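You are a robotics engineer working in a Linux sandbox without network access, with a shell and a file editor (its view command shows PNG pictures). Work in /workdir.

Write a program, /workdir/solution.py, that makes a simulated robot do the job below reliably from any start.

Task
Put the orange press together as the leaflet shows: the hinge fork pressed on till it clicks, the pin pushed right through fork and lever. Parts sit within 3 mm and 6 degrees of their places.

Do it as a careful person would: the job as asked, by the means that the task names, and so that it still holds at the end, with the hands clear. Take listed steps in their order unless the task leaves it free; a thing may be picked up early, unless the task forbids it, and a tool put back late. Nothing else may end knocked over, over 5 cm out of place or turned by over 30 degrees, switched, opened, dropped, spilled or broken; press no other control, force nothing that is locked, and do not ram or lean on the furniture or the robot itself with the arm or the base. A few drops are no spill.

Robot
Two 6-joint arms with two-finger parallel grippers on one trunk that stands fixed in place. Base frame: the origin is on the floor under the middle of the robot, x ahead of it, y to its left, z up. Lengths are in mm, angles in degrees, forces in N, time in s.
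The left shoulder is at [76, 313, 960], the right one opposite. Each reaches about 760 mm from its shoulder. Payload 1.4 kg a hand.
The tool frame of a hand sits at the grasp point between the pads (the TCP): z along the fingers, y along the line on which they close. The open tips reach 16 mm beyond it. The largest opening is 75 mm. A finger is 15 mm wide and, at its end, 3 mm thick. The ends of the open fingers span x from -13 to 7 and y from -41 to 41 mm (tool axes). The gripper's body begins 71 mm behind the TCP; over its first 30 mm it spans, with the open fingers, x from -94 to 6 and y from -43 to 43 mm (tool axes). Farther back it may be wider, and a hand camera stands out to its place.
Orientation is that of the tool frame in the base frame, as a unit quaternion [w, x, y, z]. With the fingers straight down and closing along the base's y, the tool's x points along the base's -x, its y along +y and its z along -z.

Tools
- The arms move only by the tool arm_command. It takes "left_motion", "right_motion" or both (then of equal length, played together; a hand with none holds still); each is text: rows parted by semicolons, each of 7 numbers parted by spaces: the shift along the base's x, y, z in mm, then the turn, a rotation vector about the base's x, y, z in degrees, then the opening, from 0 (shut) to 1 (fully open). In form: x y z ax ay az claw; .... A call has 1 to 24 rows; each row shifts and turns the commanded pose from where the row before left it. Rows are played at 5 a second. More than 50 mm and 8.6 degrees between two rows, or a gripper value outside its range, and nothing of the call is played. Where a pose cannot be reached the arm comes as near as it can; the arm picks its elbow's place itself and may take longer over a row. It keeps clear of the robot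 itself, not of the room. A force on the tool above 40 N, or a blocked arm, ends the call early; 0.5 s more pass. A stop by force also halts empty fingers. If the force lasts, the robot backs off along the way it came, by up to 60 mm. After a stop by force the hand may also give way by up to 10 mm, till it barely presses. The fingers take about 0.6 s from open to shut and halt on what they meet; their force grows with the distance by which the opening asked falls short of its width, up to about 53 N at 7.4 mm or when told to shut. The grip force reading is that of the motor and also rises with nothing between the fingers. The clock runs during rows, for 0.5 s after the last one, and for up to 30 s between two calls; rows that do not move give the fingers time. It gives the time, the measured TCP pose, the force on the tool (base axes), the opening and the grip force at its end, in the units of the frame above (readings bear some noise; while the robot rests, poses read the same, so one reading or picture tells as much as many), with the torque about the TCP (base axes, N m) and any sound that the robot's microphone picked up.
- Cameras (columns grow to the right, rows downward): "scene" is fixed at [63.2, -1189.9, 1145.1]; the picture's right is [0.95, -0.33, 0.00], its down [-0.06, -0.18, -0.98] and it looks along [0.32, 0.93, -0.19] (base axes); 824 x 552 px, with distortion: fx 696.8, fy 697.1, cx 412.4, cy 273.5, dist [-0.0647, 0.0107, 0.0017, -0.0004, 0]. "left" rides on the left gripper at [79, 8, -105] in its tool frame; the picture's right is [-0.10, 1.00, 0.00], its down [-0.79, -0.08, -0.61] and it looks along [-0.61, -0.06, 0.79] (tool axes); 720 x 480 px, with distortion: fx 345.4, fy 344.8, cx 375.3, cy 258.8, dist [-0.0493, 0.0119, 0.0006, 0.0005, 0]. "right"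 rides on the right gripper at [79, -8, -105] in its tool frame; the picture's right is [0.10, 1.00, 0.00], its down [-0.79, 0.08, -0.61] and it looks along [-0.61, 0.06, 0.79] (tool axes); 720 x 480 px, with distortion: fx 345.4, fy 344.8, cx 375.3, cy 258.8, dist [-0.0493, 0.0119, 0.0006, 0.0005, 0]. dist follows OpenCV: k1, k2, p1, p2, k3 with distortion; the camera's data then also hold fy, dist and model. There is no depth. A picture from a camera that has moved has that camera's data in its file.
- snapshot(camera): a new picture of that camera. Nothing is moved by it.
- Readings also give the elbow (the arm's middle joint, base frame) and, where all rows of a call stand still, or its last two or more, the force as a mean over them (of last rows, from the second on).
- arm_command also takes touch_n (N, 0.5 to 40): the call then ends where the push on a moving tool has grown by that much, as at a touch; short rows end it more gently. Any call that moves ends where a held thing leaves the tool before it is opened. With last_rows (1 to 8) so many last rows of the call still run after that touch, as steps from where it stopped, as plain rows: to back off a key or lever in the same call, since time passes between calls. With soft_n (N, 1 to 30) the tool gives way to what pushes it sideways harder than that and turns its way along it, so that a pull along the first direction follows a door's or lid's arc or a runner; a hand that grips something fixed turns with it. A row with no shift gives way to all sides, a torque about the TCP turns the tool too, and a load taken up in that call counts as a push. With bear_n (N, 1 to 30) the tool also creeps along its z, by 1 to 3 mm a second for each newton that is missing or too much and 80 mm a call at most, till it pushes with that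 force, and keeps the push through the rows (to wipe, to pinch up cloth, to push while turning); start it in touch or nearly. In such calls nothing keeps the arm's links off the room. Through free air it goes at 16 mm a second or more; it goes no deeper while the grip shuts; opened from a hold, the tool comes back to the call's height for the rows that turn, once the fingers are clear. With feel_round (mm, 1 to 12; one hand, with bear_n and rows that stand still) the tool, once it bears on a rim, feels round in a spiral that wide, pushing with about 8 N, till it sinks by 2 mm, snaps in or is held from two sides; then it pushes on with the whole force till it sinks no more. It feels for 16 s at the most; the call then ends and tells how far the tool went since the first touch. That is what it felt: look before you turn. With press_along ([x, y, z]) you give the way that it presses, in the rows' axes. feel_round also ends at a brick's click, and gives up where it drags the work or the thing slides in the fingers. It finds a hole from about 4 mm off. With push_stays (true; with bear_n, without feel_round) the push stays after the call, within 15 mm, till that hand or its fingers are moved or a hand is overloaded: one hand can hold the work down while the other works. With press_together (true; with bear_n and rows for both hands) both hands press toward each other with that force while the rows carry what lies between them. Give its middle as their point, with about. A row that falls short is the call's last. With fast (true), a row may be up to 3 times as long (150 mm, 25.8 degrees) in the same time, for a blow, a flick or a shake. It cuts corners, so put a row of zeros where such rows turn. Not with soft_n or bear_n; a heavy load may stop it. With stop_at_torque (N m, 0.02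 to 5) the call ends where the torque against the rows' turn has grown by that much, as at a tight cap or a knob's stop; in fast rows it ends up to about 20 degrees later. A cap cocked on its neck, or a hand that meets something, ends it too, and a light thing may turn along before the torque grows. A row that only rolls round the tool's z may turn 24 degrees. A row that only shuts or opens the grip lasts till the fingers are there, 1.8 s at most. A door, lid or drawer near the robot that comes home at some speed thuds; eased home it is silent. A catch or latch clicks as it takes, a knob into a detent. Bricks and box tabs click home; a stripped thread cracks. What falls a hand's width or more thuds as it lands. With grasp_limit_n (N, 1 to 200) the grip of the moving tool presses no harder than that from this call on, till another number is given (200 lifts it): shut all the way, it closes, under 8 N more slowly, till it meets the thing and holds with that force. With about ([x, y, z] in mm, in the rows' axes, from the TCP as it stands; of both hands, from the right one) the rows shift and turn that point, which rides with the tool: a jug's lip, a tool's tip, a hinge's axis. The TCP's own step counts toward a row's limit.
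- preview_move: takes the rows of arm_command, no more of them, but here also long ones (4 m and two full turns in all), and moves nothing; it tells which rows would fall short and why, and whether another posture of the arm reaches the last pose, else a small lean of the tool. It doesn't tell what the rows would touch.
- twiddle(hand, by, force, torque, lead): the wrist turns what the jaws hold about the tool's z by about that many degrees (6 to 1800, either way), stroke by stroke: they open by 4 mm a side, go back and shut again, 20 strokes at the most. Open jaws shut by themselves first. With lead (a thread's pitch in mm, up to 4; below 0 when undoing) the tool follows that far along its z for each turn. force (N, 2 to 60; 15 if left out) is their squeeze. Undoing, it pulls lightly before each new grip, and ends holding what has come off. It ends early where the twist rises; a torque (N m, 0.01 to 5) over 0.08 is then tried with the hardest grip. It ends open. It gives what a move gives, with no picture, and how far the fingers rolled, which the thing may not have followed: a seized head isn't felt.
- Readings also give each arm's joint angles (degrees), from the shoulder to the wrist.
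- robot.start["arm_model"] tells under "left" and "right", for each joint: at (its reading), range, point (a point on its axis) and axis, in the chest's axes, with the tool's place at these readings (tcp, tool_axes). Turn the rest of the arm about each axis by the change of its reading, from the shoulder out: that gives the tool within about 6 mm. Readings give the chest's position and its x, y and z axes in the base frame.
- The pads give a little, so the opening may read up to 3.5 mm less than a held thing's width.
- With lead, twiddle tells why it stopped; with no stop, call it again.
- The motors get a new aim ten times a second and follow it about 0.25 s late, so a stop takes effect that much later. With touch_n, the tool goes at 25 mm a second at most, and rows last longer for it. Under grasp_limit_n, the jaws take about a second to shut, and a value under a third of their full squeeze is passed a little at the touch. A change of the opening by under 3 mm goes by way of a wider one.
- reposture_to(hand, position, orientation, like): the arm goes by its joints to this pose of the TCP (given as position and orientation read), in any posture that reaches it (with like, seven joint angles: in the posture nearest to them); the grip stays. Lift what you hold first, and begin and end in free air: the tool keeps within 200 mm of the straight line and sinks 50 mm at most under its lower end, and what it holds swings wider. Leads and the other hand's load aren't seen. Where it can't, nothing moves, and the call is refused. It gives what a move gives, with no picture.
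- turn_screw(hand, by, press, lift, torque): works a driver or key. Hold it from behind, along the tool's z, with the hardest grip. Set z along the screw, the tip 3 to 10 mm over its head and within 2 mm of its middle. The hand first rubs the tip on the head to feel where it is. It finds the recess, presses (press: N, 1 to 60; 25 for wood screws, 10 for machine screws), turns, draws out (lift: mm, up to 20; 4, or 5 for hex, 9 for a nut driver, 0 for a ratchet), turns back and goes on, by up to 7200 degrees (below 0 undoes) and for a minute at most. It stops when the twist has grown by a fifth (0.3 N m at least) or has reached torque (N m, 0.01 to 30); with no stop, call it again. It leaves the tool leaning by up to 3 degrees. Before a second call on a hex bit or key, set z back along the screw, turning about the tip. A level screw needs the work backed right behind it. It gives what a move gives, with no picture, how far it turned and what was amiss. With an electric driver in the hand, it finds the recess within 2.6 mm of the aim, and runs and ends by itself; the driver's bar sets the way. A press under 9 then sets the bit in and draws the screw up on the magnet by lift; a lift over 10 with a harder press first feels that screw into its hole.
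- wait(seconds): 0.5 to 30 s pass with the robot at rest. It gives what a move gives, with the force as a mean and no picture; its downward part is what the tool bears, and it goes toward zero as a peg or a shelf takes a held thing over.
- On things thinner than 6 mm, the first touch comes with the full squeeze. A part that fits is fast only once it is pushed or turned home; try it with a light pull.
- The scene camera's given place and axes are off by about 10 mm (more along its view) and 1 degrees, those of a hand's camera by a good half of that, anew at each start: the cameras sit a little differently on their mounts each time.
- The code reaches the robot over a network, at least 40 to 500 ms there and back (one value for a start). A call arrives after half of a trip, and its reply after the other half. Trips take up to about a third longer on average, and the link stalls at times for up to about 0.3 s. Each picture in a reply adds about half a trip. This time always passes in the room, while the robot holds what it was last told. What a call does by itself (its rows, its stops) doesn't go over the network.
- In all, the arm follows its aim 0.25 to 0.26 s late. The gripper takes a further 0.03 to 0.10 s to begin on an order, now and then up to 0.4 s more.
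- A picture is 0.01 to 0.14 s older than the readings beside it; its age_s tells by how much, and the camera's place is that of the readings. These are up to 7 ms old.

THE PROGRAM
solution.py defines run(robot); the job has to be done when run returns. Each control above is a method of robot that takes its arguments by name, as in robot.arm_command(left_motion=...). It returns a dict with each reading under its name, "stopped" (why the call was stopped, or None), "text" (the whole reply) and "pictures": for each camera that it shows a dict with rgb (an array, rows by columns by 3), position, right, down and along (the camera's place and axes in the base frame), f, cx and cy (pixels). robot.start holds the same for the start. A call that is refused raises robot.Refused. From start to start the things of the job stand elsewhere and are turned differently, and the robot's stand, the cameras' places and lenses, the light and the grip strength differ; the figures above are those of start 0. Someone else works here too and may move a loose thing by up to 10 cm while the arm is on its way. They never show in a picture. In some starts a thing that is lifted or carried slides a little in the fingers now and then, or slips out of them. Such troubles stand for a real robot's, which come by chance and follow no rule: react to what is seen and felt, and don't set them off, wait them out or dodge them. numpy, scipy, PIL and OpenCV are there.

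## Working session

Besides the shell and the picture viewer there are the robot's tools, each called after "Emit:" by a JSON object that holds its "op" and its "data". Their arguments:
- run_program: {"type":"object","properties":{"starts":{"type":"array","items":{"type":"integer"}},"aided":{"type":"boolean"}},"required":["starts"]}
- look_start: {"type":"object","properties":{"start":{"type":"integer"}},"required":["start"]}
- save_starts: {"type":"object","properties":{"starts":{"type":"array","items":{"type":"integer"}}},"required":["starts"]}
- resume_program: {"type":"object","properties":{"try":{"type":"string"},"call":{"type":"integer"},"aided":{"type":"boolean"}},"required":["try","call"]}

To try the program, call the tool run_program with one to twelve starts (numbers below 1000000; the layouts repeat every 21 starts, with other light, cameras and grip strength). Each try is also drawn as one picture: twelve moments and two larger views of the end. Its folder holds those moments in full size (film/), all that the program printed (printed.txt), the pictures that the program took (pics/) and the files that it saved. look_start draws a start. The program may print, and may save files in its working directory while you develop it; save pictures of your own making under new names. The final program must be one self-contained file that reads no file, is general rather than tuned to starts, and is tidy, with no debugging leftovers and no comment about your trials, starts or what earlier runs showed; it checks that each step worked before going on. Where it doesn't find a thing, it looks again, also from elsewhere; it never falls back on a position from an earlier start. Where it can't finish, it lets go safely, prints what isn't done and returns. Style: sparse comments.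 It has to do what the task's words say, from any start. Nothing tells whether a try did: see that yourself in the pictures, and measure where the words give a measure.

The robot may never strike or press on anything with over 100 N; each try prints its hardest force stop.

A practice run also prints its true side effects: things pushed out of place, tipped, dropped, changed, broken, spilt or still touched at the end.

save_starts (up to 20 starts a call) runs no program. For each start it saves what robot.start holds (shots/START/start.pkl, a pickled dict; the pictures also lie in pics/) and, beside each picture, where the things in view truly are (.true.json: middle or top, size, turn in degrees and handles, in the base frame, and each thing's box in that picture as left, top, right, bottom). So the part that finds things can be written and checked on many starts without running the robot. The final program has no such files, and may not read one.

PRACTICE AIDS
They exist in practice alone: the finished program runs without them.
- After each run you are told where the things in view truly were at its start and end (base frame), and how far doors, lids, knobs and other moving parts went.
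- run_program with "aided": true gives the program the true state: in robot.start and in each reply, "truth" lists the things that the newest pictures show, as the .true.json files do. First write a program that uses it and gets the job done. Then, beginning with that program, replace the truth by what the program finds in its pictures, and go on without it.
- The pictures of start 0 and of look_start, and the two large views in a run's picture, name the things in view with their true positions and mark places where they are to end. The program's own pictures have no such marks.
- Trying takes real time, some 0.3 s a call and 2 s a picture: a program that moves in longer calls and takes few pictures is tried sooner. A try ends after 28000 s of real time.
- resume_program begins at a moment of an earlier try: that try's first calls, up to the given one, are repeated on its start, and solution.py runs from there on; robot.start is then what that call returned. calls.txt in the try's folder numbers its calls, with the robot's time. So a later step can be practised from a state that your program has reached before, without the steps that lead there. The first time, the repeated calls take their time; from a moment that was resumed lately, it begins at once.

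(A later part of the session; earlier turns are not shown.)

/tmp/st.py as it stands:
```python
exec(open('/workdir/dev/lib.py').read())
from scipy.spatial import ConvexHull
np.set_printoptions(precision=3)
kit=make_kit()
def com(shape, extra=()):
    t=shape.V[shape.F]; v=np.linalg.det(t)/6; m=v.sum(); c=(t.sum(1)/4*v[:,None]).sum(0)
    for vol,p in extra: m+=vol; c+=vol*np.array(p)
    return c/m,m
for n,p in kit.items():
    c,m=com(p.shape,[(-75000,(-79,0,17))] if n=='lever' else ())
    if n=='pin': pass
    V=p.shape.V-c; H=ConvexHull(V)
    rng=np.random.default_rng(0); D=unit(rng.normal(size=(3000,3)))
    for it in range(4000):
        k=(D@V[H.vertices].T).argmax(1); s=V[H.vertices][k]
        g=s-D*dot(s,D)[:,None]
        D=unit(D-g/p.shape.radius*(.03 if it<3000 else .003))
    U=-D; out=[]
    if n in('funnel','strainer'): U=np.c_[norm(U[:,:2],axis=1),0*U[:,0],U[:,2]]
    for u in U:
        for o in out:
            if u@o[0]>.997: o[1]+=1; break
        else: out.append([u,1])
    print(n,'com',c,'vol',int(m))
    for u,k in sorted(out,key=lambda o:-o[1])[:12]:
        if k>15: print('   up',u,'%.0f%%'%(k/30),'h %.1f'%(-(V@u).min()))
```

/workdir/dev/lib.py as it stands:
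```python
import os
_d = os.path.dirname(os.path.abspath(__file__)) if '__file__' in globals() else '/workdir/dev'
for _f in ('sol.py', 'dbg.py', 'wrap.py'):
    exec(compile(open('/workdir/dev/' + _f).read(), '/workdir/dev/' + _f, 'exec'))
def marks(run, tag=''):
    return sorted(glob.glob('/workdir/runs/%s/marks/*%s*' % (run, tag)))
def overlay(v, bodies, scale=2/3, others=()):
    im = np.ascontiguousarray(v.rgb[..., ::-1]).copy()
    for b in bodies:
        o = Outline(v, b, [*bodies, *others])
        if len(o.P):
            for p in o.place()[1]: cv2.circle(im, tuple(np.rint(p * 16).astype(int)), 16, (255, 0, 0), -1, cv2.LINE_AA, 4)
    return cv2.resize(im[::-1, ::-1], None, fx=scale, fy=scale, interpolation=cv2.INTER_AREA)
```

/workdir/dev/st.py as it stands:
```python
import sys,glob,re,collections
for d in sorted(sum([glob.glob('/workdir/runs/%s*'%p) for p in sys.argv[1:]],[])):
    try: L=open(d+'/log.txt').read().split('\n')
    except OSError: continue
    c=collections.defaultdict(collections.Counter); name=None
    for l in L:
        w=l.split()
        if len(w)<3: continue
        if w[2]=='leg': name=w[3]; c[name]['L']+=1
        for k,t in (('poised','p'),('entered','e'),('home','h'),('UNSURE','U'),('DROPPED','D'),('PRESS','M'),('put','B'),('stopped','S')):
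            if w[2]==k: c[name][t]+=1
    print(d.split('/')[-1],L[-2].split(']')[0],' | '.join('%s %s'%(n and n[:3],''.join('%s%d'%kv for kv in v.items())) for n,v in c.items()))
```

Emit:
{"op": "run_program", "data": {"starts": [74,75,80,81,82,83,84,85,86,87,89,90]}}

```text
start 74: the program ran to its end; ended at 672 s after 381 calls; force stops 0; side effects: none; picture: runs/030_start74/film.png
truly, at the start (base frame, mm): column sleeve middle [502.0, -140.0, 777.0], turned -65.0 degrees; ring bracket middle [654.0, -225.0, 757.0], turned -141.0 degrees; juice funnel middle [617.0, 313.0, 771.0], turned -93.0 degrees; cone strainer middle [472.0, -5.0, 765.0], turned 12.0 degrees; press lever middle [507.0, 187.0, 774.0], turned -166.0 degrees; hinge pin middle [433.0, -123.0, 749.0], turned -98.0 degrees; hinge fork middle [515.0, -284.0, 768.0], turned 70.0 degrees; clay griddle middle [490.0, -480.0, 755.0], turned -70.0 degrees; orange press base middle [615.0, 2.0, 812.0], turned -90.0 degrees; brazier base middle [541.0, -685.0, 799.0], turned -90.0 degrees
truly, at the end (base frame, mm): column sleeve middle [615.0, -61.0, 793.0], turned -90.0 degrees; ring bracket middle [615.0, -4.0, 846.0], turned -90.0 degrees; juice funnel middle [614.0, 20.0, 835.0], turned -54.0 degrees; cone strainer middle [614.0, 21.0, 866.0], turned -31.0 degrees; press lever middle [611.0, 31.0, 895.0], turned -88.0 degrees; hinge pin middle [607.0, -61.0, 907.0], turned -89.0 degrees; hinge fork middle [615.0, -63.0, 894.0], turned -89.0 degrees; clay griddle middle [490.0, -480.0, 755.0], turned -70.0 degrees; brazier base middle [541.0, -685.0, 799.0], turned -90.0 degrees; pot frame middle [675.0, -460.0, 750.0], turned -90.0 degrees
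done
cpu 54 missing []

start 75: the program ran to its end; ended at 990 s after 600 calls; force stops 0; side effects: none; picture: runs/030_start75/film.png
truly, at the start (base frame, mm): column sleeve middle [398.0, -265.0, 777.0], turned 67.0 degrees; ring bracket middle [575.0, -198.0, 757.0], turned 177.0 degrees; juice funnel middle [566.0, 333.0, 771.0], turned 163.0 degrees; cone strainer middle [418.0, 324.0, 765.0], turned 35.0 degrees; press lever middle [449.0, 204.0, 774.0], turned -175.0 degrees; hinge pin middle [388.0, -13.0, 749.0], turned -1.0 degrees; hinge fork middle [455.0, -174.0, 768.0], turned -29.0 degrees; clay griddle middle [440.0, -430.0, 755.0], turned -70.0 degrees; brazier base middle [491.0, -635.0, 799.0], turned -90.0 degrees; banana leaf tamale middle [240.0, 816.0, 760.0], turned 2.0 degrees; corn husk tamale middle [310.0, 816.0, 760.0], turned 1.0 degrees; banana leaf tamale middle [378.0, 816.0, 760.0], turned 2.0 degrees; pot frame middle [625.0, -410.0, 750.0], turned -90.0 degrees; corn husk tamale middle [450.0, 816.0, 760.0], turned -1.0 degrees
truly, at the end (base frame, mm): column sleeve middle [565.0, -11.0, 793.0], turned 0.0 degrees; ring bracket middle [565.0, 46.0, 846.0], turned -90.0 degrees; juice funnel middle [564.0, 70.0, 835.0], turned -140.0 degrees; cone strainer middle [565.0, 70.0, 866.0], turned 45.0 degrees; press lever middle [567.0, 81.0, 895.0], turned -91.0 degrees; hinge pin middle [557.0, -10.0, 907.0], turned -91.0 degrees; hinge fork middle [565.0, -13.0, 894.0], turned -91.0 degrees; clay griddle middle [440.0, -430.0, 755.0], turned -70.0 degrees; brazier base middle [491.0, -635.0, 799.0], turned -90.0 degrees; pot frame middle [625.0, -410.0, 750.0], turned -90.0 degrees; corn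 husk tamale middle [310.0, 816.0, 760.0], turned 1.0 degrees
done
cpu 64 missing []

start 80: the program ran to its end; ended at 1112 s after 536 calls; force stops 0; side effects: none; picture: runs/030_start80/film.png
truly, at the start (base frame, mm): column sleeve middle [308.0, 155.0, 777.0], turned 171.0 degrees; ring bracket middle [474.0, -183.0, 757.0], turned -109.0 degrees; juice funnel middle [514.0, 343.0, 771.0], turned 8.0 degrees; cone strainer middle [281.0, 349.0, 765.0], turned 107.0 degrees; press lever middle [477.0, 215.0, 774.0], turned 177.0 degrees; hinge pin middle [303.0, 18.0, 749.0], turned 24.0 degrees; hinge fork middle [323.0, -265.0, 768.0], turned 32.0 degrees; orange press base middle [465.0, 52.0, 812.0], turned -90.0 degrees; orange press leaflet middle [710.0, 55.0, 873.0], turned -90.0 degrees; clay griddle middle [340.0, -430.0, 755.0], turned -70.0 degrees
truly, at the end (base frame, mm): column sleeve middle [467.0, -19.0, 793.0], turned 87.0 degrees; ring bracket middle [470.0, 37.0, 846.0], turned -93.0 degrees; juice funnel middle [471.0, 62.0, 835.0], turned 123.0 degrees; cone strainer middle [471.0, 63.0, 866.0], turned 91.0 degrees; press lever middle [471.0, 73.0, 894.0], turned -93.0 degrees; hinge pin middle [459.0, -18.0, 907.0], turned -93.0 degrees; hinge fork middle [467.0, -22.0, 894.0], turned -93.0 degrees; clay griddle middle [340.0, -430.0, 755.0], turned -70.0 degrees; brazier base middle [391.0, -635.0, 799.0], turned -90.0 degrees; pot frame middle [525.0, -410.0, 750.0], turned -90.0 degrees
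done
cpu 73 missing []

start 81: the program ran to its end; ended at 757 s after 405 calls; force stops 0; side effects: none; picture: runs/030_start81/film.png
truly, at the start (base frame, mm): column sleeve middle [459.0, -175.0, 777.0], turned -95.0 degrees; ring bracket middle [628.0, -349.0, 757.0], turned -170.0 degrees; juice funnel middle [643.0, 287.0, 771.0], turned 57.0 degrees; cone strainer middle [443.0, 258.0, 765.0], turned -46.0 degrees; press lever middle [469.0, 119.0, 774.0], turned 175.0 degrees; hinge pin middle [473.0, -79.0, 749.0], turned 172.0 degrees; hinge fork middle [440.0, -264.0, 768.0], turned 111.0 degrees; clay griddle middle [440.0, -530.0, 755.0], turned -70.0 degrees; banana leaf tamale middle [240.0, 716.0, 760.0], turned 2.0 degrees; corn husk tamale middle [310.0, 716.0, 760.0], turned 1.0 degrees; banana leaf tamale middle [378.0, 716.0, 760.0], turned 2.0 degrees; corn husk tamale middle [450.0, 716.0, 760.0], turned -1.0 degrees; brazier base middle [491.0, -735.0, 799.0], turned -90.0 degrees; tamale tray middle [345.0, 780.0, 746.0], turned 0.0 degrees; pot frame middle [625.0, -510.0, 750.0], turned -90.0 degrees
truly, at the end (base frame, mm): column sleeve middle [565.0, -111.0, 793.0], turned -90.0 degrees; ring bracket middle [565.0, -54.0, 846.0], turned -90.0 degrees; juice funnel middle [565.0, -30.0, 835.0], turned 104.0 degrees; cone strainer middle [565.0, -29.0, 866.0], turned -42.0 degrees; press lever middle [565.0, -19.0, 895.0], turned -90.0 degrees; hinge pin middle [556.0, -110.0, 907.0], turned -89.0 degrees; hinge fork middle [565.0, -113.0, 894.0], turned -90.0 degrees; clay griddle middle [440.0, -530.0, 755.0], turned -70.0 degrees; corn husk tamale middle [310.0, 716.0, 760.0], turned 1.0 degrees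; banana leaf tamale middle [378.0, 716.0, 760.0], turned 2.0 degrees; corn husk tamale middle [450.0, 716.0, 760.0], turned -1.0 degrees; pot frame middle [625.0, -510.0, 750.0], turned -90.0 degrees; brazier base middle [491.0, -735.0, 799.0], turned -90.0 degrees; tamale tray middle [345.0, 780.0, 746.0], turned 0.0 degrees
done
cpu 59 missing []

start 82: the program ran to its end; ended at 906 s after 464 calls; force stops 0; side effects: none; picture: runs/030_start82/film.png
truly, at the start (base frame, mm): column sleeve middle [454.0, -193.0, 777.0], turned 122.0 degrees; ring bracket middle [562.0, -356.0, 757.0], turned 174.0 degrees; juice funnel middle [740.0, 111.0, 771.0], turned -123.0 degrees; cone strainer middle [459.0, 236.0, 765.0], turned 13.0 degrees; press lever middle [522.0, 75.0, 774.0], turned 164.0 degrees; hinge pin middle [371.0, -162.0, 749.0], turned 93.0 degrees; hinge fork middle [463.0, -261.0, 768.0], turned 69.0 degrees; corn husk tamale middle [310.0, 616.0, 760.0], turned 1.0 degrees; banana leaf tamale middle [240.0, 616.0, 760.0], turned 2.0 degrees; banana leaf tamale middle [378.0, 616.0, 760.0], turned 2.0 degrees; corn husk tamale middle [450.0, 616.0, 760.0], turned -1.0 degrees; clay griddle middle [440.0, -630.0, 755.0], turned -70.0 degrees; tamale tray middle [345.0, 680.0, 746.0], turned 0.0 degrees; banana leaf tamale middle [313.0, 746.0, 760.0], turned -2.0 degrees; corn husk tamale middle [381.0, 746.0, 760.0], turned -1.0 degrees; banana leaf tamale middle [451.0, 746.0, 760.0], turned -2.0 degrees
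truly, at the end (base frame, mm): column sleeve middle [565.0, -210.0, 793.0], turned 90.0 degrees; ring bracket middle [565.0, -154.0, 846.0], turned -90.0 degrees; juice funnel middle [564.0, -130.0, 835.0], turned -124.0 degrees; cone strainer middle [565.0, -129.0, 866.0], turned 24.0 degrees; press lever middle [565.0, -118.0, 895.0], turned -90.0 degrees; hinge pin middle [557.0, -210.0, 907.0], turned -90.0 degrees; hinge fork middle [565.0, -213.0, 894.0], turned -90.0 degrees; corn husk tamale middle [310.0, 616.0, 760.0], turned 1.0 degrees; banana leaf tamale middle [378.0, 616.0, 760.0], turned 2.0 degrees; banana leaf tamale middle [240.0, 616.0, 760.0], turned 2.0 degrees; clay griddle middle [440.0, -630.0, 755.0], turned -70.0 degrees; tamale tray middle [345.0, 680.0, 746.0], turned 0.0 degrees; banana leaf tamale middle [313.0, 746.0, 760.0], turned -2.0 degrees; corn husk tamale middle [381.0, 746.0, 760.0], turned -1.0 degrees; pot frame middle [625.0, -610.0, 750.0], turned -90.0 degrees; orange press base middle [565.0, -148.0, 812.0], turned -90.0 degrees
done
cpu 65 missing []

start 83: the program ran to its end; ended at 1002 s after 527 calls; force stops 0; side effects: none; picture: runs/030_start83/film.png
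truly, at the start (base frame, mm): column sleeve middle [512.0, -117.0, 777.0], turned 115.0 degrees; ring bracket middle [540.0, -245.0, 757.0], turned 25.0 degrees; juice funnel middle [738.0, 292.0, 771.0], turned -122.0 degrees; cone strainer middle [457.0, 373.0, 765.0], turned -141.0 degrees; press lever middle [530.0, 203.0, 774.0], turned 32.0 degrees; hinge pin middle [462.0, -7.0, 749.0], turned 116.0 degrees; hinge fork middle [412.0, -303.0, 768.0], turned -36.0 degrees; clay griddle middle [490.0, -480.0, 755.0], turned -70.0 degrees; banana leaf tamale middle [290.0, 766.0, 760.0], turned 2.0 degrees; corn husk tamale middle [360.0, 766.0, 760.0], turned 1.0 degrees; banana leaf tamale middle [428.0, 766.0, 760.0], turned 2.0 degrees; brazier base middle [541.0, -685.0, 799.0], turned -90.0 degrees; corn husk tamale middle [500.0, 766.0, 760.0], turned -1.0 degrees; tamale tray middle [395.0, 830.0, 746.0], turned 0.0 degrees
truly, at the end (base frame, mm): column sleeve middle [615.0, -60.0, 793.0], turned 90.0 degrees; ring bracket middle [615.0, -4.0, 846.0], turned -90.0 degrees; juice funnel middle [615.0, 19.0, 835.0], turned -109.0 degrees; cone strainer middle [616.0, 19.0, 866.0], turned 168.0 degrees; press lever middle [615.0, 31.0, 895.0], turned -91.0 degrees; hinge pin middle [607.0, -60.0, 907.0], turned -91.0 degrees; hinge fork middle [615.0, -63.0, 894.0], turned -90.0 degrees; clay griddle middle [490.0, -480.0, 755.0], turned -70.0 degrees; banana leaf tamale middle [290.0, 766.0, 760.0], turned 2.0 degrees; corn husk tamale middle [360.0, 766.0, 760.0], turned 1.0 degrees; brazier base middle [541.0, -685.0, 799.0], turned -90.0 degrees; banana leaf tamale middle [428.0, 766.0, 760.0], turned 2.0 degrees; pot frame middle [675.0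, -460.0, 750.0], turned -90.0 degrees
done
cpu 66 missing []

start 84: the program ran to its end; ended at 797 s after 456 calls; force stops 0; side effects: none; picture: runs/030_start84/film.png
truly, at the start (base frame, mm): column sleeve middle [463.0, -29.0, 777.0], turned 88.0 degrees; ring bracket middle [611.0, -234.0, 757.0], turned -114.0 degrees; juice funnel middle [645.0, 300.0, 771.0], turned -90.0 degrees; cone strainer middle [516.0, 305.0, 765.0], turned -76.0 degrees; press lever middle [536.0, 178.0, 774.0], turned -174.0 degrees; hinge pin middle [476.0, 25.0, 749.0], turned -105.0 degrees; hinge fork middle [470.0, -136.0, 768.0], turned 4.0 degrees; clay griddle middle [490.0, -480.0, 755.0], turned -70.0 degrees; banana leaf tamale middle [290.0, 766.0, 760.0], turned 2.0 degrees; corn husk tamale middle [360.0, 766.0, 760.0], turned 1.0 degrees; banana leaf tamale middle [428.0, 766.0, 760.0], turned 2.0 degrees; brazier base middle [541.0, -685.0, 799.0], turned -90.0 degrees; corn husk tamale middle [499.0, 766.0, 760.0], turned -1.0 degrees
truly, at the end (base frame, mm): column sleeve middle [615.0, -60.0, 793.0], turned 90.0 degrees; ring bracket middle [615.0, -4.0, 846.0], turned -90.0 degrees; juice funnel middle [614.0, 20.0, 835.0], turned -63.0 degrees; cone strainer middle [614.0, 20.0, 866.0], turned -87.0 degrees; press lever middle [614.0, 31.0, 894.0], turned -89.0 degrees; hinge pin middle [607.0, -60.0, 907.0], turned -90.0 degrees; hinge fork middle [615.0, -63.0, 894.0], turned -90.0 degrees; clay griddle middle [490.0, -480.0, 755.0], turned -70.0 degrees; banana leaf tamale middle [290.0, 766.0, 760.0], turned 2.0 degrees; corn husk tamale middle [360.0, 766.0, 760.0], turned 1.0 degrees; brazier base middle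 [541.0, -685.0, 799.0], turned -90.0 degrees; banana leaf tamale middle [428.0, 766.0, 760.0], turned 2.0 degrees; pot frame middle [675.0, -460.0, 750.0], turned -90.0 degrees; corn husk tamale middle [499.0, 766.0, 760.0], turned -1.0 degrees
done
cpu 50 missing []

start 85: the program ran to its end; ended at 608 s after 390 calls; force stops 0; side effects: none; picture: runs/030_start85/film.png
truly, at the start (base frame, mm): column sleeve middle [254.0, -203.0, 777.0], turned 14.0 degrees; ring bracket middle [468.0, -287.0, 757.0], turned -135.0 degrees; juice funnel middle [622.0, 306.0, 771.0], turned 6.0 degrees; cone strainer middle [316.0, 342.0, 765.0], turned -29.0 degrees; press lever middle [388.0, 176.0, 774.0], turned 162.0 degrees; hinge pin middle [279.0, -75.0, 749.0], turned 5.0 degrees; hinge fork middle [265.0, -349.0, 768.0], turned 167.0 degrees; orange press base middle [465.0, -48.0, 812.0], turned -90.0 degrees; orange press leaflet middle [699.0, 26.0, 873.0], turned -89.0 degrees
truly, at the end (base frame, mm): column sleeve middle [465.0, -111.0, 793.0], turned -90.0 degrees; ring bracket middle [465.0, -54.0, 846.0], turned -90.0 degrees; juice funnel middle [464.0, -30.0, 835.0], turned 23.0 degrees; cone strainer middle [463.0, -29.0, 866.0], turned -173.0 degrees; press lever middle [467.0, -19.0, 895.0], turned -91.0 degrees; hinge pin middle [456.0, -110.0, 907.0], turned -90.0 degrees; hinge fork middle [465.0, -113.0, 894.0], turned -90.0 degrees; clay griddle middle [340.0, -530.0, 755.0], turned -70.0 degrees; pot frame middle [525.0, -510.0, 750.0], turned -90.0 degrees; brazier base middle [391.0, -735.0, 799.0], turned -90.0 degrees
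done
cpu 58 missing []

start 86: the program ran to its end; ended at 727 s after 462 calls; force stops 0; side effects: none; picture: runs/030_start86/film.png
truly, at the start (base frame, mm): column sleeve middle [468.0, -69.0, 777.0], turned 153.0 degrees; ring bracket middle [584.0, -239.0, 757.0], turned 166.0 degrees; juice funnel middle [690.0, 259.0, 771.0], turned 174.0 degrees; cone strainer middle [477.0, 318.0, 765.0], turned -19.0 degrees; press lever middle [447.0, 126.0, 774.0], turned 179.0 degrees; hinge pin middle [433.0, -142.0, 749.0], turned 18.0 degrees; hinge fork middle [420.0, -221.0, 768.0], turned 73.0 degrees; clay griddle middle [440.0, -530.0, 755.0], turned -70.0 degrees; orange press base middle [565.0, -48.0, 812.0], turned -90.0 degrees; brazier base middle [491.0, -735.0, 799.0], turned -90.0 degrees; pot frame middle [625.0, -510.0, 750.0], turned -90.0 degrees
truly, at the end (base frame, mm): column sleeve middle [565.0, -110.0, 793.0], turned 180.0 degrees; ring bracket middle [565.0, -54.0, 846.0], turned -90.0 degrees; juice funnel middle [564.0, -30.0, 835.0], turned 170.0 degrees; cone strainer middle [564.0, -29.0, 866.0], turned -11.0 degrees; press lever middle [564.0, -19.0, 895.0], turned -90.0 degrees; hinge pin middle [557.0, -110.0, 907.0], turned -90.0 degrees; hinge fork middle [565.0, -113.0, 894.0], turned -90.0 degrees; clay griddle middle [440.0, -530.0, 755.0], turned -70.0 degrees; pot frame middle [625.0, -510.0, 750.0], turned -90.0 degrees; brazier base middle [491.0, -735.0, 799.0], turned -90.0 degrees
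done
cpu 85 missing []

start 87: the program ran to its end; ended at 660 s after 406 calls; force stops 0; side effects: none; picture: runs/030_start87/film.png
truly, at the start (base frame, mm): column sleeve middle [259.0, -310.0, 777.0], turned -25.0 degrees; ring bracket middle [516.0, -273.0, 757.0], turned 62.0 degrees; juice funnel middle [511.0, 321.0, 771.0], turned 84.0 degrees; cone strainer middle [303.0, 331.0, 765.0], turned 103.0 degrees; press lever middle [362.0, 117.0, 774.0], turned -177.0 degrees; hinge pin middle [299.0, -136.0, 749.0], turned -93.0 degrees; hinge fork middle [336.0, -272.0, 768.0], turned -142.0 degrees; orange press base middle [465.0, -48.0, 812.0], turned -90.0 degrees; banana leaf tamale middle [278.0, 716.0, 760.0], turned 2.0 degrees; corn husk tamale middle [210.0, 716.0, 760.0], turned 1.0 degrees; corn husk tamale middle [350.0, 716.0, 760.0], turned -1.0 degrees; tamale tray middle [245.0, 780.0, 746.0], turned 0.0 degrees; clay griddle middle [340.0, -530.0, 755.0], turned -70.0 degrees
truly, at the end (base frame, mm): column sleeve middle [465.0, -111.0, 793.0], turned -90.0 degrees; ring bracket middle [465.0, -54.0, 846.0], turned -90.0 degrees; juice funnel middle [465.0, -29.0, 835.0], turned 133.0 degrees; cone strainer middle [466.0, -30.0, 866.0], turned 91.0 degrees; press lever middle [465.0, -19.0, 895.0], turned -89.0 degrees; hinge pin middle [457.0, -110.0, 907.0], turned -90.0 degrees; hinge fork middle [465.0, -113.0, 894.0], turned -90.0 degrees; clay griddle middle [340.0, -530.0, 755.0], turned -70.0 degrees; pot frame middle [525.0, -510.0, 750.0], turned -90.0 degrees; banana leaf tamale middle [278.0, 716.0, 760.0], turned 2.0 degrees; corn husk tamale middle [350.0, 716.0, 760.0], turned -1.0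 degrees; corn husk tamale middle [210.0, 716.0, 760.0], turned 1.0 degrees; brazier base middle [391.0, -735.0, 799.0], turned -90.0 degrees; tamale tray middle [245.0, 780.0, 746.0], turned 0.0 degrees
done
cpu 62 missing []

start 89: the program ran to its end; ended at 830 s after 459 calls; force stops 0; side effects: none; picture: runs/030_start89/film.png
truly, at the start (base frame, mm): column sleeve middle [380.0, -131.0, 777.0], turned -165.0 degrees; ring bracket middle [593.0, -295.0, 757.0], turned 114.0 degrees; juice funnel middle [665.0, 327.0, 771.0], turned -37.0 degrees; cone strainer middle [414.0, 269.0, 765.0], turned -69.0 degrees; press lever middle [508.0, 154.0, 774.0], turned -179.0 degrees; hinge pin middle [435.0, -95.0, 749.0], turned 174.0 degrees; hinge fork middle [421.0, -284.0, 768.0], turned -178.0 degrees; clay griddle middle [440.0, -530.0, 755.0], turned -70.0 degrees; banana leaf tamale middle [240.0, 716.0, 760.0], turned 2.0 degrees; corn husk tamale middle [310.0, 716.0, 760.0], turned 1.0 degrees; banana leaf tamale middle [378.0, 716.0, 760.0], turned 2.0 degrees; corn husk tamale middle [450.0, 716.0, 760.0], turned -1.0 degrees; tamale tray middle [345.0, 780.0, 746.0], turned 0.0 degrees; brazier base middle [491.0, -735.0, 799.0], turned -90.0 degrees; banana leaf tamale middle [313.0, 846.0, 760.0], turned -2.0 degrees; pot frame middle [625.0, -510.0, 750.0], turned -90.0 degrees
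truly, at the end (base frame, mm): column sleeve middle [565.0, -111.0, 793.0], turned -180.0 degrees; ring bracket middle [565.0, -54.0, 846.0], turned -90.0 degrees; juice funnel middle [564.0, -31.0, 835.0], turned -60.0 degrees; cone strainer middle [564.0, -31.0, 866.0], turned -58.0 degrees; press lever middle [567.0, -18.0, 895.0], turned -91.0 degrees; hinge pin middle [557.0, -110.0, 907.0], turned -92.0 degrees; hinge fork middle [565.0, -113.0, 894.0], turned -90.0 degrees; clay griddle middle [440.0, -530.0, 755.0], turned -70.0 degrees; corn husk tamale middle [310.0, 716.0, 760.0], turned 1.0 degrees; banana leaf tamale middle [378.0, 716.0, 760.0], turned 2.0 degrees; corn husk tamale middle [450.0, 716.0, 760.0], turned -1.0 degrees; pot frame middle [625.0, -510.0, 750.0], turned -90.0 degrees; brazier base middle [491.0, -735.0, 799.0], turned -90.0 degrees; tamale tray middle [345.0, 780.0, 746.0], turned 0.0 degrees
done
cpu 55 missing []

start 90: the program ran to its end; ended at 789 s after 418 calls; force stops 0; side effects: none; picture: runs/030_start90/film.png
truly, at the start (base frame, mm): column sleeve middle [488.0, -87.0, 777.0], turned -110.0 degrees; ring bracket middle [591.0, -251.0, 757.0], turned -76.0 degrees; juice funnel middle [645.0, 308.0, 771.0], turned 102.0 degrees; cone strainer middle [465.0, 308.0, 765.0], turned -115.0 degrees; press lever middle [511.0, 174.0, 774.0], turned -166.0 degrees; hinge pin middle [458.0, 39.0, 749.0], turned 109.0 degrees; hinge fork middle [405.0, -201.0, 768.0], turned -81.0 degrees; clay griddle middle [490.0, -480.0, 755.0], turned -70.0 degrees; banana leaf tamale middle [290.0, 766.0, 760.0], turned 2.0 degrees; corn husk tamale middle [360.0, 766.0, 760.0], turned 1.0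 degrees; banana leaf tamale middle [428.0, 766.0, 760.0], turned 2.0 degrees; brazier base middle [541.0, -685.0, 799.0], turned -90.0 degrees; corn husk tamale middle [500.0, 766.0, 760.0], turned -1.0 degrees; tamale tray middle [395.0, 830.0, 746.0], turned 0.0 degrees
truly, at the end (base frame, mm): column sleeve middle [615.0, -60.0, 793.0], turned -90.0 degrees; ring bracket middle [615.0, -4.0, 846.0], turned -90.0 degrees; juice funnel middle [614.0, 20.0, 835.0], turned 149.0 degrees; cone strainer middle [613.0, 22.0, 866.0], turned -174.0 degrees; press lever middle [613.0, 32.0, 894.0], turned -89.0 degrees; hinge pin middle [607.0, -60.0, 907.0], turned -90.0 degrees; hinge fork middle [615.0, -63.0, 894.0], turned -90.0 degrees; clay griddle middle [490.0, -480.0, 755.0], turned -70.0 degrees; corn husk tamale middle [360.0, 766.0, 760.0], turned 1.0 degrees; brazier base middle [541.0, -685.0, 799.0], turned -90.0 degrees; banana leaf tamale middle [428.0, 766.0, 760.0], turned 2.0 degrees; pot frame middle [675.0, -460.0, 750.0], turned -90.0 degrees
done
cpu 53 missing []
```

```bash
cd /workdir/runs; awk '/leg lever/{p=1} p' 030_start74/log.txt | grep -vE "skid|take miss|respot" | cut -c1-170 | tail -62
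```

```text
[295 524s] leg lever left hops 1 cost 8.9 grasp [-140.6   -6.1   59.8] [-0.  -0.5 -0.9] [-0.3  0.8 -0.5] 3.0 3.0 None
[305 538s] gripped 23.7 56.5
[307 540s] feel 0.75 [-0.   0.3  0.3  0.4  0.5  1.4]
[310 548s] feel 0.75 [ 0.   0.  -0.2  0.  -0.2  0. ]
[314 556s] measure 0.00/1 0.00/0 0.00/0 0.43/20 0.68/7 0.00/0 0.75/183 0.99/63 0.93/8 0.84/77 0.87/90 0.99/12 0.86/138 0.63/149 [ 0.7  1.2 -1.9] [ 0.5 -1.9  0.3]
[318 561s] measure 0.02/2 0.00/0 0.00/0 0.47/21 0.56/7 0.00/0 0.75/184 0.99/62 0.94/8 0.84/77 0.87/86 0.99/12 0.87/137 0.63/150 [-0.2 -0.6 -0.2] [0.  0.1 0.3]
[318 561s] poised 0.5 1.7 [1.4 1.3 0. ] 0.8
[319 563s] touch -3.4 [0.9 1.  0. ] [-0.6  0.4 -2. ]
[320 566s] rub 0 -28.1 [10.7  7.1  0. ] [ 2.6 -1.8 -1.2]
[322 566s] measure 0.99/12 0.00/0 0.00/0 0.92/17 0.00/0 0.00/0 0.73/177 0.99/62 0.92/8 0.85/75 0.90/84 0.90/5 0.80/114 0.62/116 [ 0.2 -1.  -0.1] [ 0.1 -0.1 -0.2]
[322 566s] entered 0 -31.6 [9.9 2.3 0. ] 5.4 [ 2.6 -1.8 -1.2]
[325 568s] measure 0.99/10 0.00/0 0.00/0 0.95/53 0.88/7 0.00/0 0.72/169 0.99/63 0.93/8 0.86/76 0.87/83 0.96/2 0.84/103 0.79/113 [0.  0.5 0.2] [-0.1 -0.1  0.3]
[325 568s] home 0 0.0 -0.4 [0.1 0.2 0. ] 0.9 [-0.3  1.9 -1.5] 
[330 576s] measure 0.99/17 0.00/0 0.80/8 0.95/66 0.26/4 0.00/0 0.79/141 0.99/62 0.95/8 0.84/76 0.89/81 0.99/2 0.83/104 0.76/109 [ 0.9 -0.8 -0.2] [-0.1 -0.   0. ]
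[330 576s] seat? lever 0.7 [-0.1  0.3  0. ] 2.8
[330 576s] seat? lever 0.7 [-0.1  0.3  0. ] 2.8
[334 584s] inspect sleeve 0.89 72
[334 584s] seat? sleeve 0.3 [-0.5 -0.5  0. ] 0.2
[334 584s] inspect ring 0.85 116
[334 584s] seat? ring -0.3 [-0.4 -0.3  0. ] 1.0
[334 584s] inspect funnel 0.86 175
[334 584s] seat? funnel -0.3 [0.7 1.5 0. ] 1.3
[334 584s] inspect strainer 0.15 6
[334 584s] seat? strainer 0.2 [-0.1 -0.   0. ] 1.1
[334 584s] inspect fork 0.83 232
[334 584s] seat? fork -0.7 [ 0.1 -0.2  0. ] 1.5
[334 584s] inspect lever 0.76 329
[334 584s] seat? lever 0.7 [0.1 0.1 0. ] 2.8
[334 584s] seat? pin 175.1 [-67.    0.  158.4] 10.0
[334 584s] leg pin right hops 1 cost 2.9 grasp [  0.  -19.3   8.4] [-1.  0.  0.] [ 0.   0.6 -0.8] 0.0 3.0 None
[346 610s] gripped 19.4 56.1
[348 612s] feel 0.70 [-0.8 -0.1  0.8 -0.4 -0.2 -0.2]
[350 617s] feel 0.71 [ 0.8 -0.1 -1.   0.   0.  -0.4]
[353 622s] measure 0.96/168 0.98/55 0.80/119 0.86/150 0.91/2 0.68/25 0.61/232 0.72/56 0.94/167 0.95/31 0.79/99 0.89/188 1.00/2 0.80/120 0.66/257 0.86/55 [-0.2  1.   0.4] 
[360 633s] measure 0.99/94 0.99/61 0.85/121 0.88/164 0.80/2 0.70/32 0.59/255 0.71/54 0.97/169 0.98/31 0.80/101 0.90/201 1.00/1 0.82/107 0.67/258 0.82/48 [-0.   0.5  0.3] 
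[360 633s] poised 0.3 3.4 [ 0.1  0.  -1.9] 0.3
[361 636s] touch -4.7 [ 0.6  0.  -0.8] [-2.4 -0.8 -1.8]
[362 638s] rub 0 -9.5 [-0.6  0.  -1.5] [-1.8 -0.8 -1.9]
[364 638s] measure 0.99/87 0.99/73 0.87/126 0.84/182 0.76/3 0.74/43 0.56/253 0.69/55 0.97/169 0.92/31 0.80/99 0.90/205 0.00/0 0.82/86 0.68/253 0.76/39 [-0.3  0.3 -0.3] [ 
[364 638s] entered 0 -8.6 [ 0.3  0.  -1. ] 0.7 [-1.8 -0.8 -1.9]
[365 641s] slid 18.9 [ 0.9  0.  -0.2] [-1.1 -1.7 -1.1]
[366 642s] slid 9.7 [0.3 0.  0. ] [-0.9  0.1 -0.2]
[367 644s] slid 0.4 [0.2 0.  0.1] [-0.9 -0.3 -0.7]
[370 645s] measure 0.99/66 0.99/55 0.92/142 0.89/218 0.74/5 0.84/83 0.72/298 0.73/56 0.94/172 0.94/31 0.80/100 0.88/203 0.00/0 0.78/65 0.70/246 0.72/24 [-0.4  0.9  0.5] [
[370 645s] home 0 0.0 0.7 [-0.   0.   0.5] 1.3 [-2.9 -1.   0.4] 
[375 653s] measure 0.99/45 0.99/35 0.83/114 0.86/221 0.69/1 0.80/104 0.68/339 0.68/69 0.97/173 0.96/31 0.82/99 0.89/205 0.00/0 0.76/83 0.70/253 0.74/68 [ 1.8 -1.2 -0.5] [
[375 653s] seat? pin 0.4 [-0.7  0.   0.4] 0.7
[375 653s] seat? pin 0.4 [-0.7  0.   0.4] 0.7
[379 661s] inspect sleeve 0.92 77
[379 661s] seat? sleeve -0.0 [-0.5 -0.3  0. ] 0.4
[379 661s] inspect ring 0.84 174
[379 661s] seat? ring 0.1 [-0.  -0.4  0. ] 1.4
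[379 661s] inspect funnel 0.85 245
[379 661s] seat? funnel -0.2 [0.6 1.5 0. ] 1.0
[379 661s] inspect strainer 0.00 0
[379 661s] seat? strainer -0.4 [-0.4 -0.7  0. ] 1.2
[379 661s] inspect fork 0.82 179
[379 661s] seat? fork -0.6 [ 0.1 -0.1  0. ] 1.1
[379 661s] inspect lever 0.75 421
[379 661s] seat? lever 0.1 [ 0.1 -0.2  0. ] 2.1
[379 661s] inspect pin 0.77 105
[379 661s] seat? pin 0.2 [-1.1  0.  -0.4] 1.3
```

```bash
cd /workdir/runs; grep -vE "measure|skid|take miss|respot|poised|feel|\] rub|sight" 030_start80/log.txt | cut -c1-150 | tail -n +12 | head -90; cd ../dev; python st.py 030
```

```text
[79 196s] entered 0 -8.3 [-0.4  0.6  0. ] 0.3 [1.3 1.  0.2]
[80 200s] slid 100.3 [-0.6 -0.2  0. ] [-0.2  0.8 -0.6]
[81 202s] slid 81.2 [-0.5 -0.6  0. ] [-0.7  0.  -1. ]
[82 204s] slid 62.3 [-0.3 -0.5  0. ] [ 0.4 -0.3  0.1]
[83 207s] slid 46.8 [ 0.2 -0.5  0. ] [-0.5  0.7  0.1]
[84 209s] slid 28.5 [ 0.2 -0.2  0. ] [-0.5 -0.3 -0.1]
[85 211s] slid 9.8 [ 0.4 -0.2  0. ] [ 0.   0.  -0.4]
[86 212s] slid 2.6 [ 0.6 -0.1  0. ] [-0.1  0.1  0.2]
[89 214s] home 0 0.0 0.1 [-0.1  0.   0. ] 0.4 [ 0.7 -0.2  2.7] 
[94 222s] seat? sleeve 0.0 [-0.  -0.1  0. ] 0.4
[94 222s] seat? sleeve 0.0 [-0.  -0.1  0. ] 0.4
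[94 222s] seat? ring -89.7 [-227.1   11.8    0. ] 18.8
[94 222s] leg ring right hops 1 cost 1.7 grasp [ 1.6  0.  22.8] [-0. -1. -0.] [-0.5  0.  -0.9] 0.0 0.0 None
[104 247s] gripped 29.7 60.3
[119 279s] touch -1.8 [0.4 0.1 0. ] [-1.7 -0.5 -1. ]
[122 281s] entered 0 -8.6 [-0.1  0.5  0. ] 0.3 [ 0.7  0.9 -1.1]
[123 285s] slid 25.8 [1.4 0.6 0. ] [-0.3  0.6 -1. ]
[124 287s] slid 6.1 [1.1 0.4 0. ] [ 0.1 -0.5 -1.5]
[125 288s] slid 1.2 [1.1 0.8 0. ] [ 0.1  0.2 -0.7]
[128 290s] home 0 0.0 0.1 [-0.3  0.4  0. ] 0.3 [0.6 0.1 2.9] 
[133 298s] seat? ring 0.4 [-0.4  0.2  0. ] 1.1
[133 298s] seat? ring 0.4 [-0.4  0.2  0. ] 1.1
[133 298s] seat? funnel -59.5 [276.  -48.9   0. ] 1.4
[133 298s] leg funnel left hops 1 cost -0.0 grasp [42.3 16.5 60. ] [-0.9 -0.3  0. ] [ 0.  0. -1.] 0.0 0.0 None
[141 320s] gripped 2.6 60.0
[169 380s] touch -3.4 [0.5 2.1 0. ] [-0.4  0.  -1.2]
[171 382s] entered 0 -12.8 [ 5.4 11.   0. ] 1.9 [ 0.4  0.  -1.6]
[172 385s] slid 2.1 [-1.1 -0.5  0. ] [-0.6 -0.7 -0.1]
[174 387s] home 0 0.0 -0.7 [-0.1  0.9  0. ] 0.1 [ 0.8 -0.3 -0.3] 
[178 394s] seat? funnel -0.7 [-0.   0.9  0. ] 0.2
[178 394s] seat? funnel -0.7 [-0.   0.9  0. ] 0.2
[178 394s] seat? strainer -101.4 [277.3 183.5   0. ] 0.3
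[178 394s] leg strainer left hops 1 cost 0.6 grasp [ 0.   2.7 36.7] [-1.  0.  0.] [ 0.  -0.2 -1. ] 0.0 0.0 None
[186 416s] gripped 37.4 59.9
[208 462s] touch -5.0 [1.  2.3 0. ] [ 0.4 -0.9 -0.8]
[211 464s] entered 0 -12.6 [1.1 1.6 0. ] 0.1 [ 1.3 -0.2  0.1]
[212 468s] slid 0.9 [-1.8 -0.3  0. ] [ 0.   0.6 -0.2]
[215 469s] home 0 0.0 0.6 [-0.4 -1.1  0. ] 0.6 [ 1.5 -0.6  1.7] 
[220 478s] seat? strainer 0.2 [-0.9 -0.4  0. ] 1.8
[220 478s] seat? strainer 0.2 [-0.9 -0.4  0. ] 1.8
[220 478s] seat? fork -127.2 [-256.3  145.     0. ] 57.5
[220 478s] leg fork right hops 1 cost 2.4 grasp [ 3.  -2.1 26.7] [-1. -0. -0.] [ 0.   0.5 -0.9] 0.0 0.0 None
[225 496s] seat? fork -128.8 [-257.5  149.4    0. ] 121.7
[225 496s] leg fork right hops 1 cost 2.7 grasp [ 2.3  0.  32.4] [0. 1. 0.] [-0.3  0.  -0.9] 0.0 0.0 None
[234 513s] gripped 29.6 59.4
[271 590s] touch 4.0 [1.1 1.6 0. ] [-0.7 -1.4  6.1]
[278 608s] entered 3 1.5 [-0.2  1.   0. ] 0.7 [-0.4  0.2  4.3]
[332 705s] touch 5.8 [11.5  0.2  0. ] [ 1.7 -0.3  6. ]
[339 711s] entered 0 5.8 [10.  -0.3  0. ] 16.0 [1.  0.7 5.1]
[403 829s] touch 2.6 [-0.1  1.4  0. ] [1.6 5.4 2.2]
[413 847s] entered 2.2 -4.9 [2.4 6.1 0. ] 7.0 [3.  5.5 1.7]
[414 851s] slid 13.0 [2.9 5.3 0. ] [-0.1  1.6  3.2]
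[420 856s] home 0 1.0 9.7 [-4.7  5.1  0. ] 6.4 [2.8 5.9 4.5] snap
[421 864s] slid 11.0 [0.1 4.8 0. ] [-0.7  5.   3. ]
[427 869s] home 1 1.5 -1.2 [-0.5  3.   0. ] 2.1 [2.1 4.9 6. ] snap
[430 880s] home 2 2.0 -1.4 [-0.8  1.9  0. ] 1.6 [ 3.   7.2 11.1] snap
[435 889s] seat? fork -0.7 [1.  1.3 0. ] 1.6
[435 889s] seat? fork -0.7 [1.  1.3 0. ] 1.6
[439 902s] inspect sleeve 0.61 25
[439 902s] seat? sleeve 0.1 [-0.1  0.1  0. ] 0.3
[439 902s] inspect ring 0.84 111
[439 902s] seat? ring 0.1 [-0.2  1.4  0. ] 2.1
[439 902s] inspect funnel 0.89 310
[439 902s] seat? funnel 0.0 [0.7 1.6 0. ] 1.9
[439 902s] inspect strainer 0.85 162
[439 902s] seat? strainer 0.0 [-0.1 -0.4  0. ] 1.3
[439 902s] inspect fork 0.81 230
[439 902s] seat? fork -0.8 [-0.2  1.3  0. ] 1.1
[439 902s] seat? lever -123.3 [227.6  81.3   0. ] 92.3
[439 902s] leg lever left hops 1 cost 2.1 grasp [-61.7   0.   61. ] [ 0. -1.  0.] [ 0.1  0.  -1. ] 0.0 0.0 None
[447 923s] gripped 15.7 60.0
[462 956s] touch -1.4 [2.1 2.  0. ] [ 2.7 -0.6 -1. ]
[468 970s] entered 2.2 -14.5 [12.5 -0.8  0. ] 1.7 [-1.9 -0.1 -3.6]
[469 975s] slid 1.6 [3.2 1.1 0. ] [ 0.1  0.  -1.6]
[472 976s] home 0 0.0 1.3 [-0.6 -0.6  0. ] 1.0 [ 0.4  0.6 -2.7] 
[477 985s] seat? lever 0.7 [0.4 0.4 0. ] 2.3
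[477 985s] seat? lever 0.7 [0.4 0.4 0. ] 2.3
[481 996s] inspect sleeve 0.94 69
[481 996s] seat? sleeve 0.1 [-0.4  1.2  0. ] 0.4
[481 996s] inspect ring 0.84 128
[481 996s] seat? ring -0.1 [-1.   1.8  0. ] 2.5
[481 996s] inspect funnel 0.91 214
[481 996s] seat? funnel 0.5 [0.8 1.7 0. ] 0.5
[481 996s] inspect strainer 0.00 0
[481 996s] seat? strainer -0.3 [ 0.5 -0.2  0. ] 1.2
[481 996s] inspect fork 0.92 252
[481 996s] seat? fork -0.8 [-0.7  1.4  0. ] 1.1
[481 996s] inspect lever 0.78 484
[481 996s] seat? lever 0.7 [0.3 1.  0. ] 1.7
[481 996s] seat? pin 194.0 [ 52.3   0.  159.1] 114.7
030_start74 [379 661s sle L1p3e1h2 | rin L1p3e1h1 | fun L1p2e1h1 | str L1p1e1h1 | for L2p3e1h1 | lev L2p1e1h1 | pin L1p1e1h1
030_start75 [598 981s sle L1p1e1h5 | rin L2p1e1h2 | fun L1p1e1h2 | str L1p1e1h1 | for L3D1p1e1h1 | lev L2p12e4h1 | pin L1p3e1h1
030_start80 [534 1101s sle L1p2e1h1 | rin L1p1e1h1 | fun L1p3e1h1 | str L1p2e1h1 | for L2p8e3h3 | lev L1p1e1h1 | pin L1p1e1h1
030_start81 [403 747s sle L1p1e1h2 | rin L1p1e1h2 | fun L1p2e1h1 | str L1p1e1h1 | for L1p1e1h1 | lev L1p3e1h1 | pin L2p2e1h2
030_start82 [462 896s sle L1p2e1h2 | rin L1p1e1h1 | fun L2p3e1h2 | str L1p3e1h1 | for L3p1e1h2 | lev L2p1e1h2 | pin L2p1e1h1
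030_start83 [525 991s sle L1p1e1h2 | rin L3D1p2e1h2 | fun L1p3e1h1 | str L1p3e1h1 | for L1p1e1h1 | lev L1p9e3h1 | pin L2p2e1h1
030_start84 [454 786s sle L1p1e1h2 | rin L1p1e1h2 | fun L1p2e1h1 | str L1p1e1h1 | for L1p2e1h1 | lev L1p6e2h1 | pin L1p2e1h1
030_start85 [388 599s sle L1p3e1h1 | rin L1p3e1h1 | fun L1p3e1h1 | str L1p1e1h2 | for L1p1e1h1 | lev L2p1e1h3 | pin L1p2e1h1
030_start86 [459 715s sle L1p3e1h1 | rin L2p3e1h2 | fun L1p3e1h1 | str L1p1e1h1 | for L2p3e1h1 | lev L2p1e1h1 | pin L1p2e1h1
030_start87 [404 651s sle L1p2e1h2 | rin L1p2e1h1 | fun L1p2e1h1 | str L1p1e1h1 | for L1p1e1h1 | lev L2D1p3e1h1 | pin L2p2e1h1
030_start89 [456 818s sle L1p2e1h2 | rin L2p1e1h2 | fun L1p3e1h1 | str L1p1e1h1 | for L1p2e1h1 | lev L1p1e1h1 | pin L1p9e4h1
030_start90 [416 778s sle L1p1e1h1 | rin L1p2e1h2 | fun L1p1e1h1 | str L1p2e1h1 | for L1p2e1h1 | lev L1p1e1h2 | pin L2p2e1h1
```

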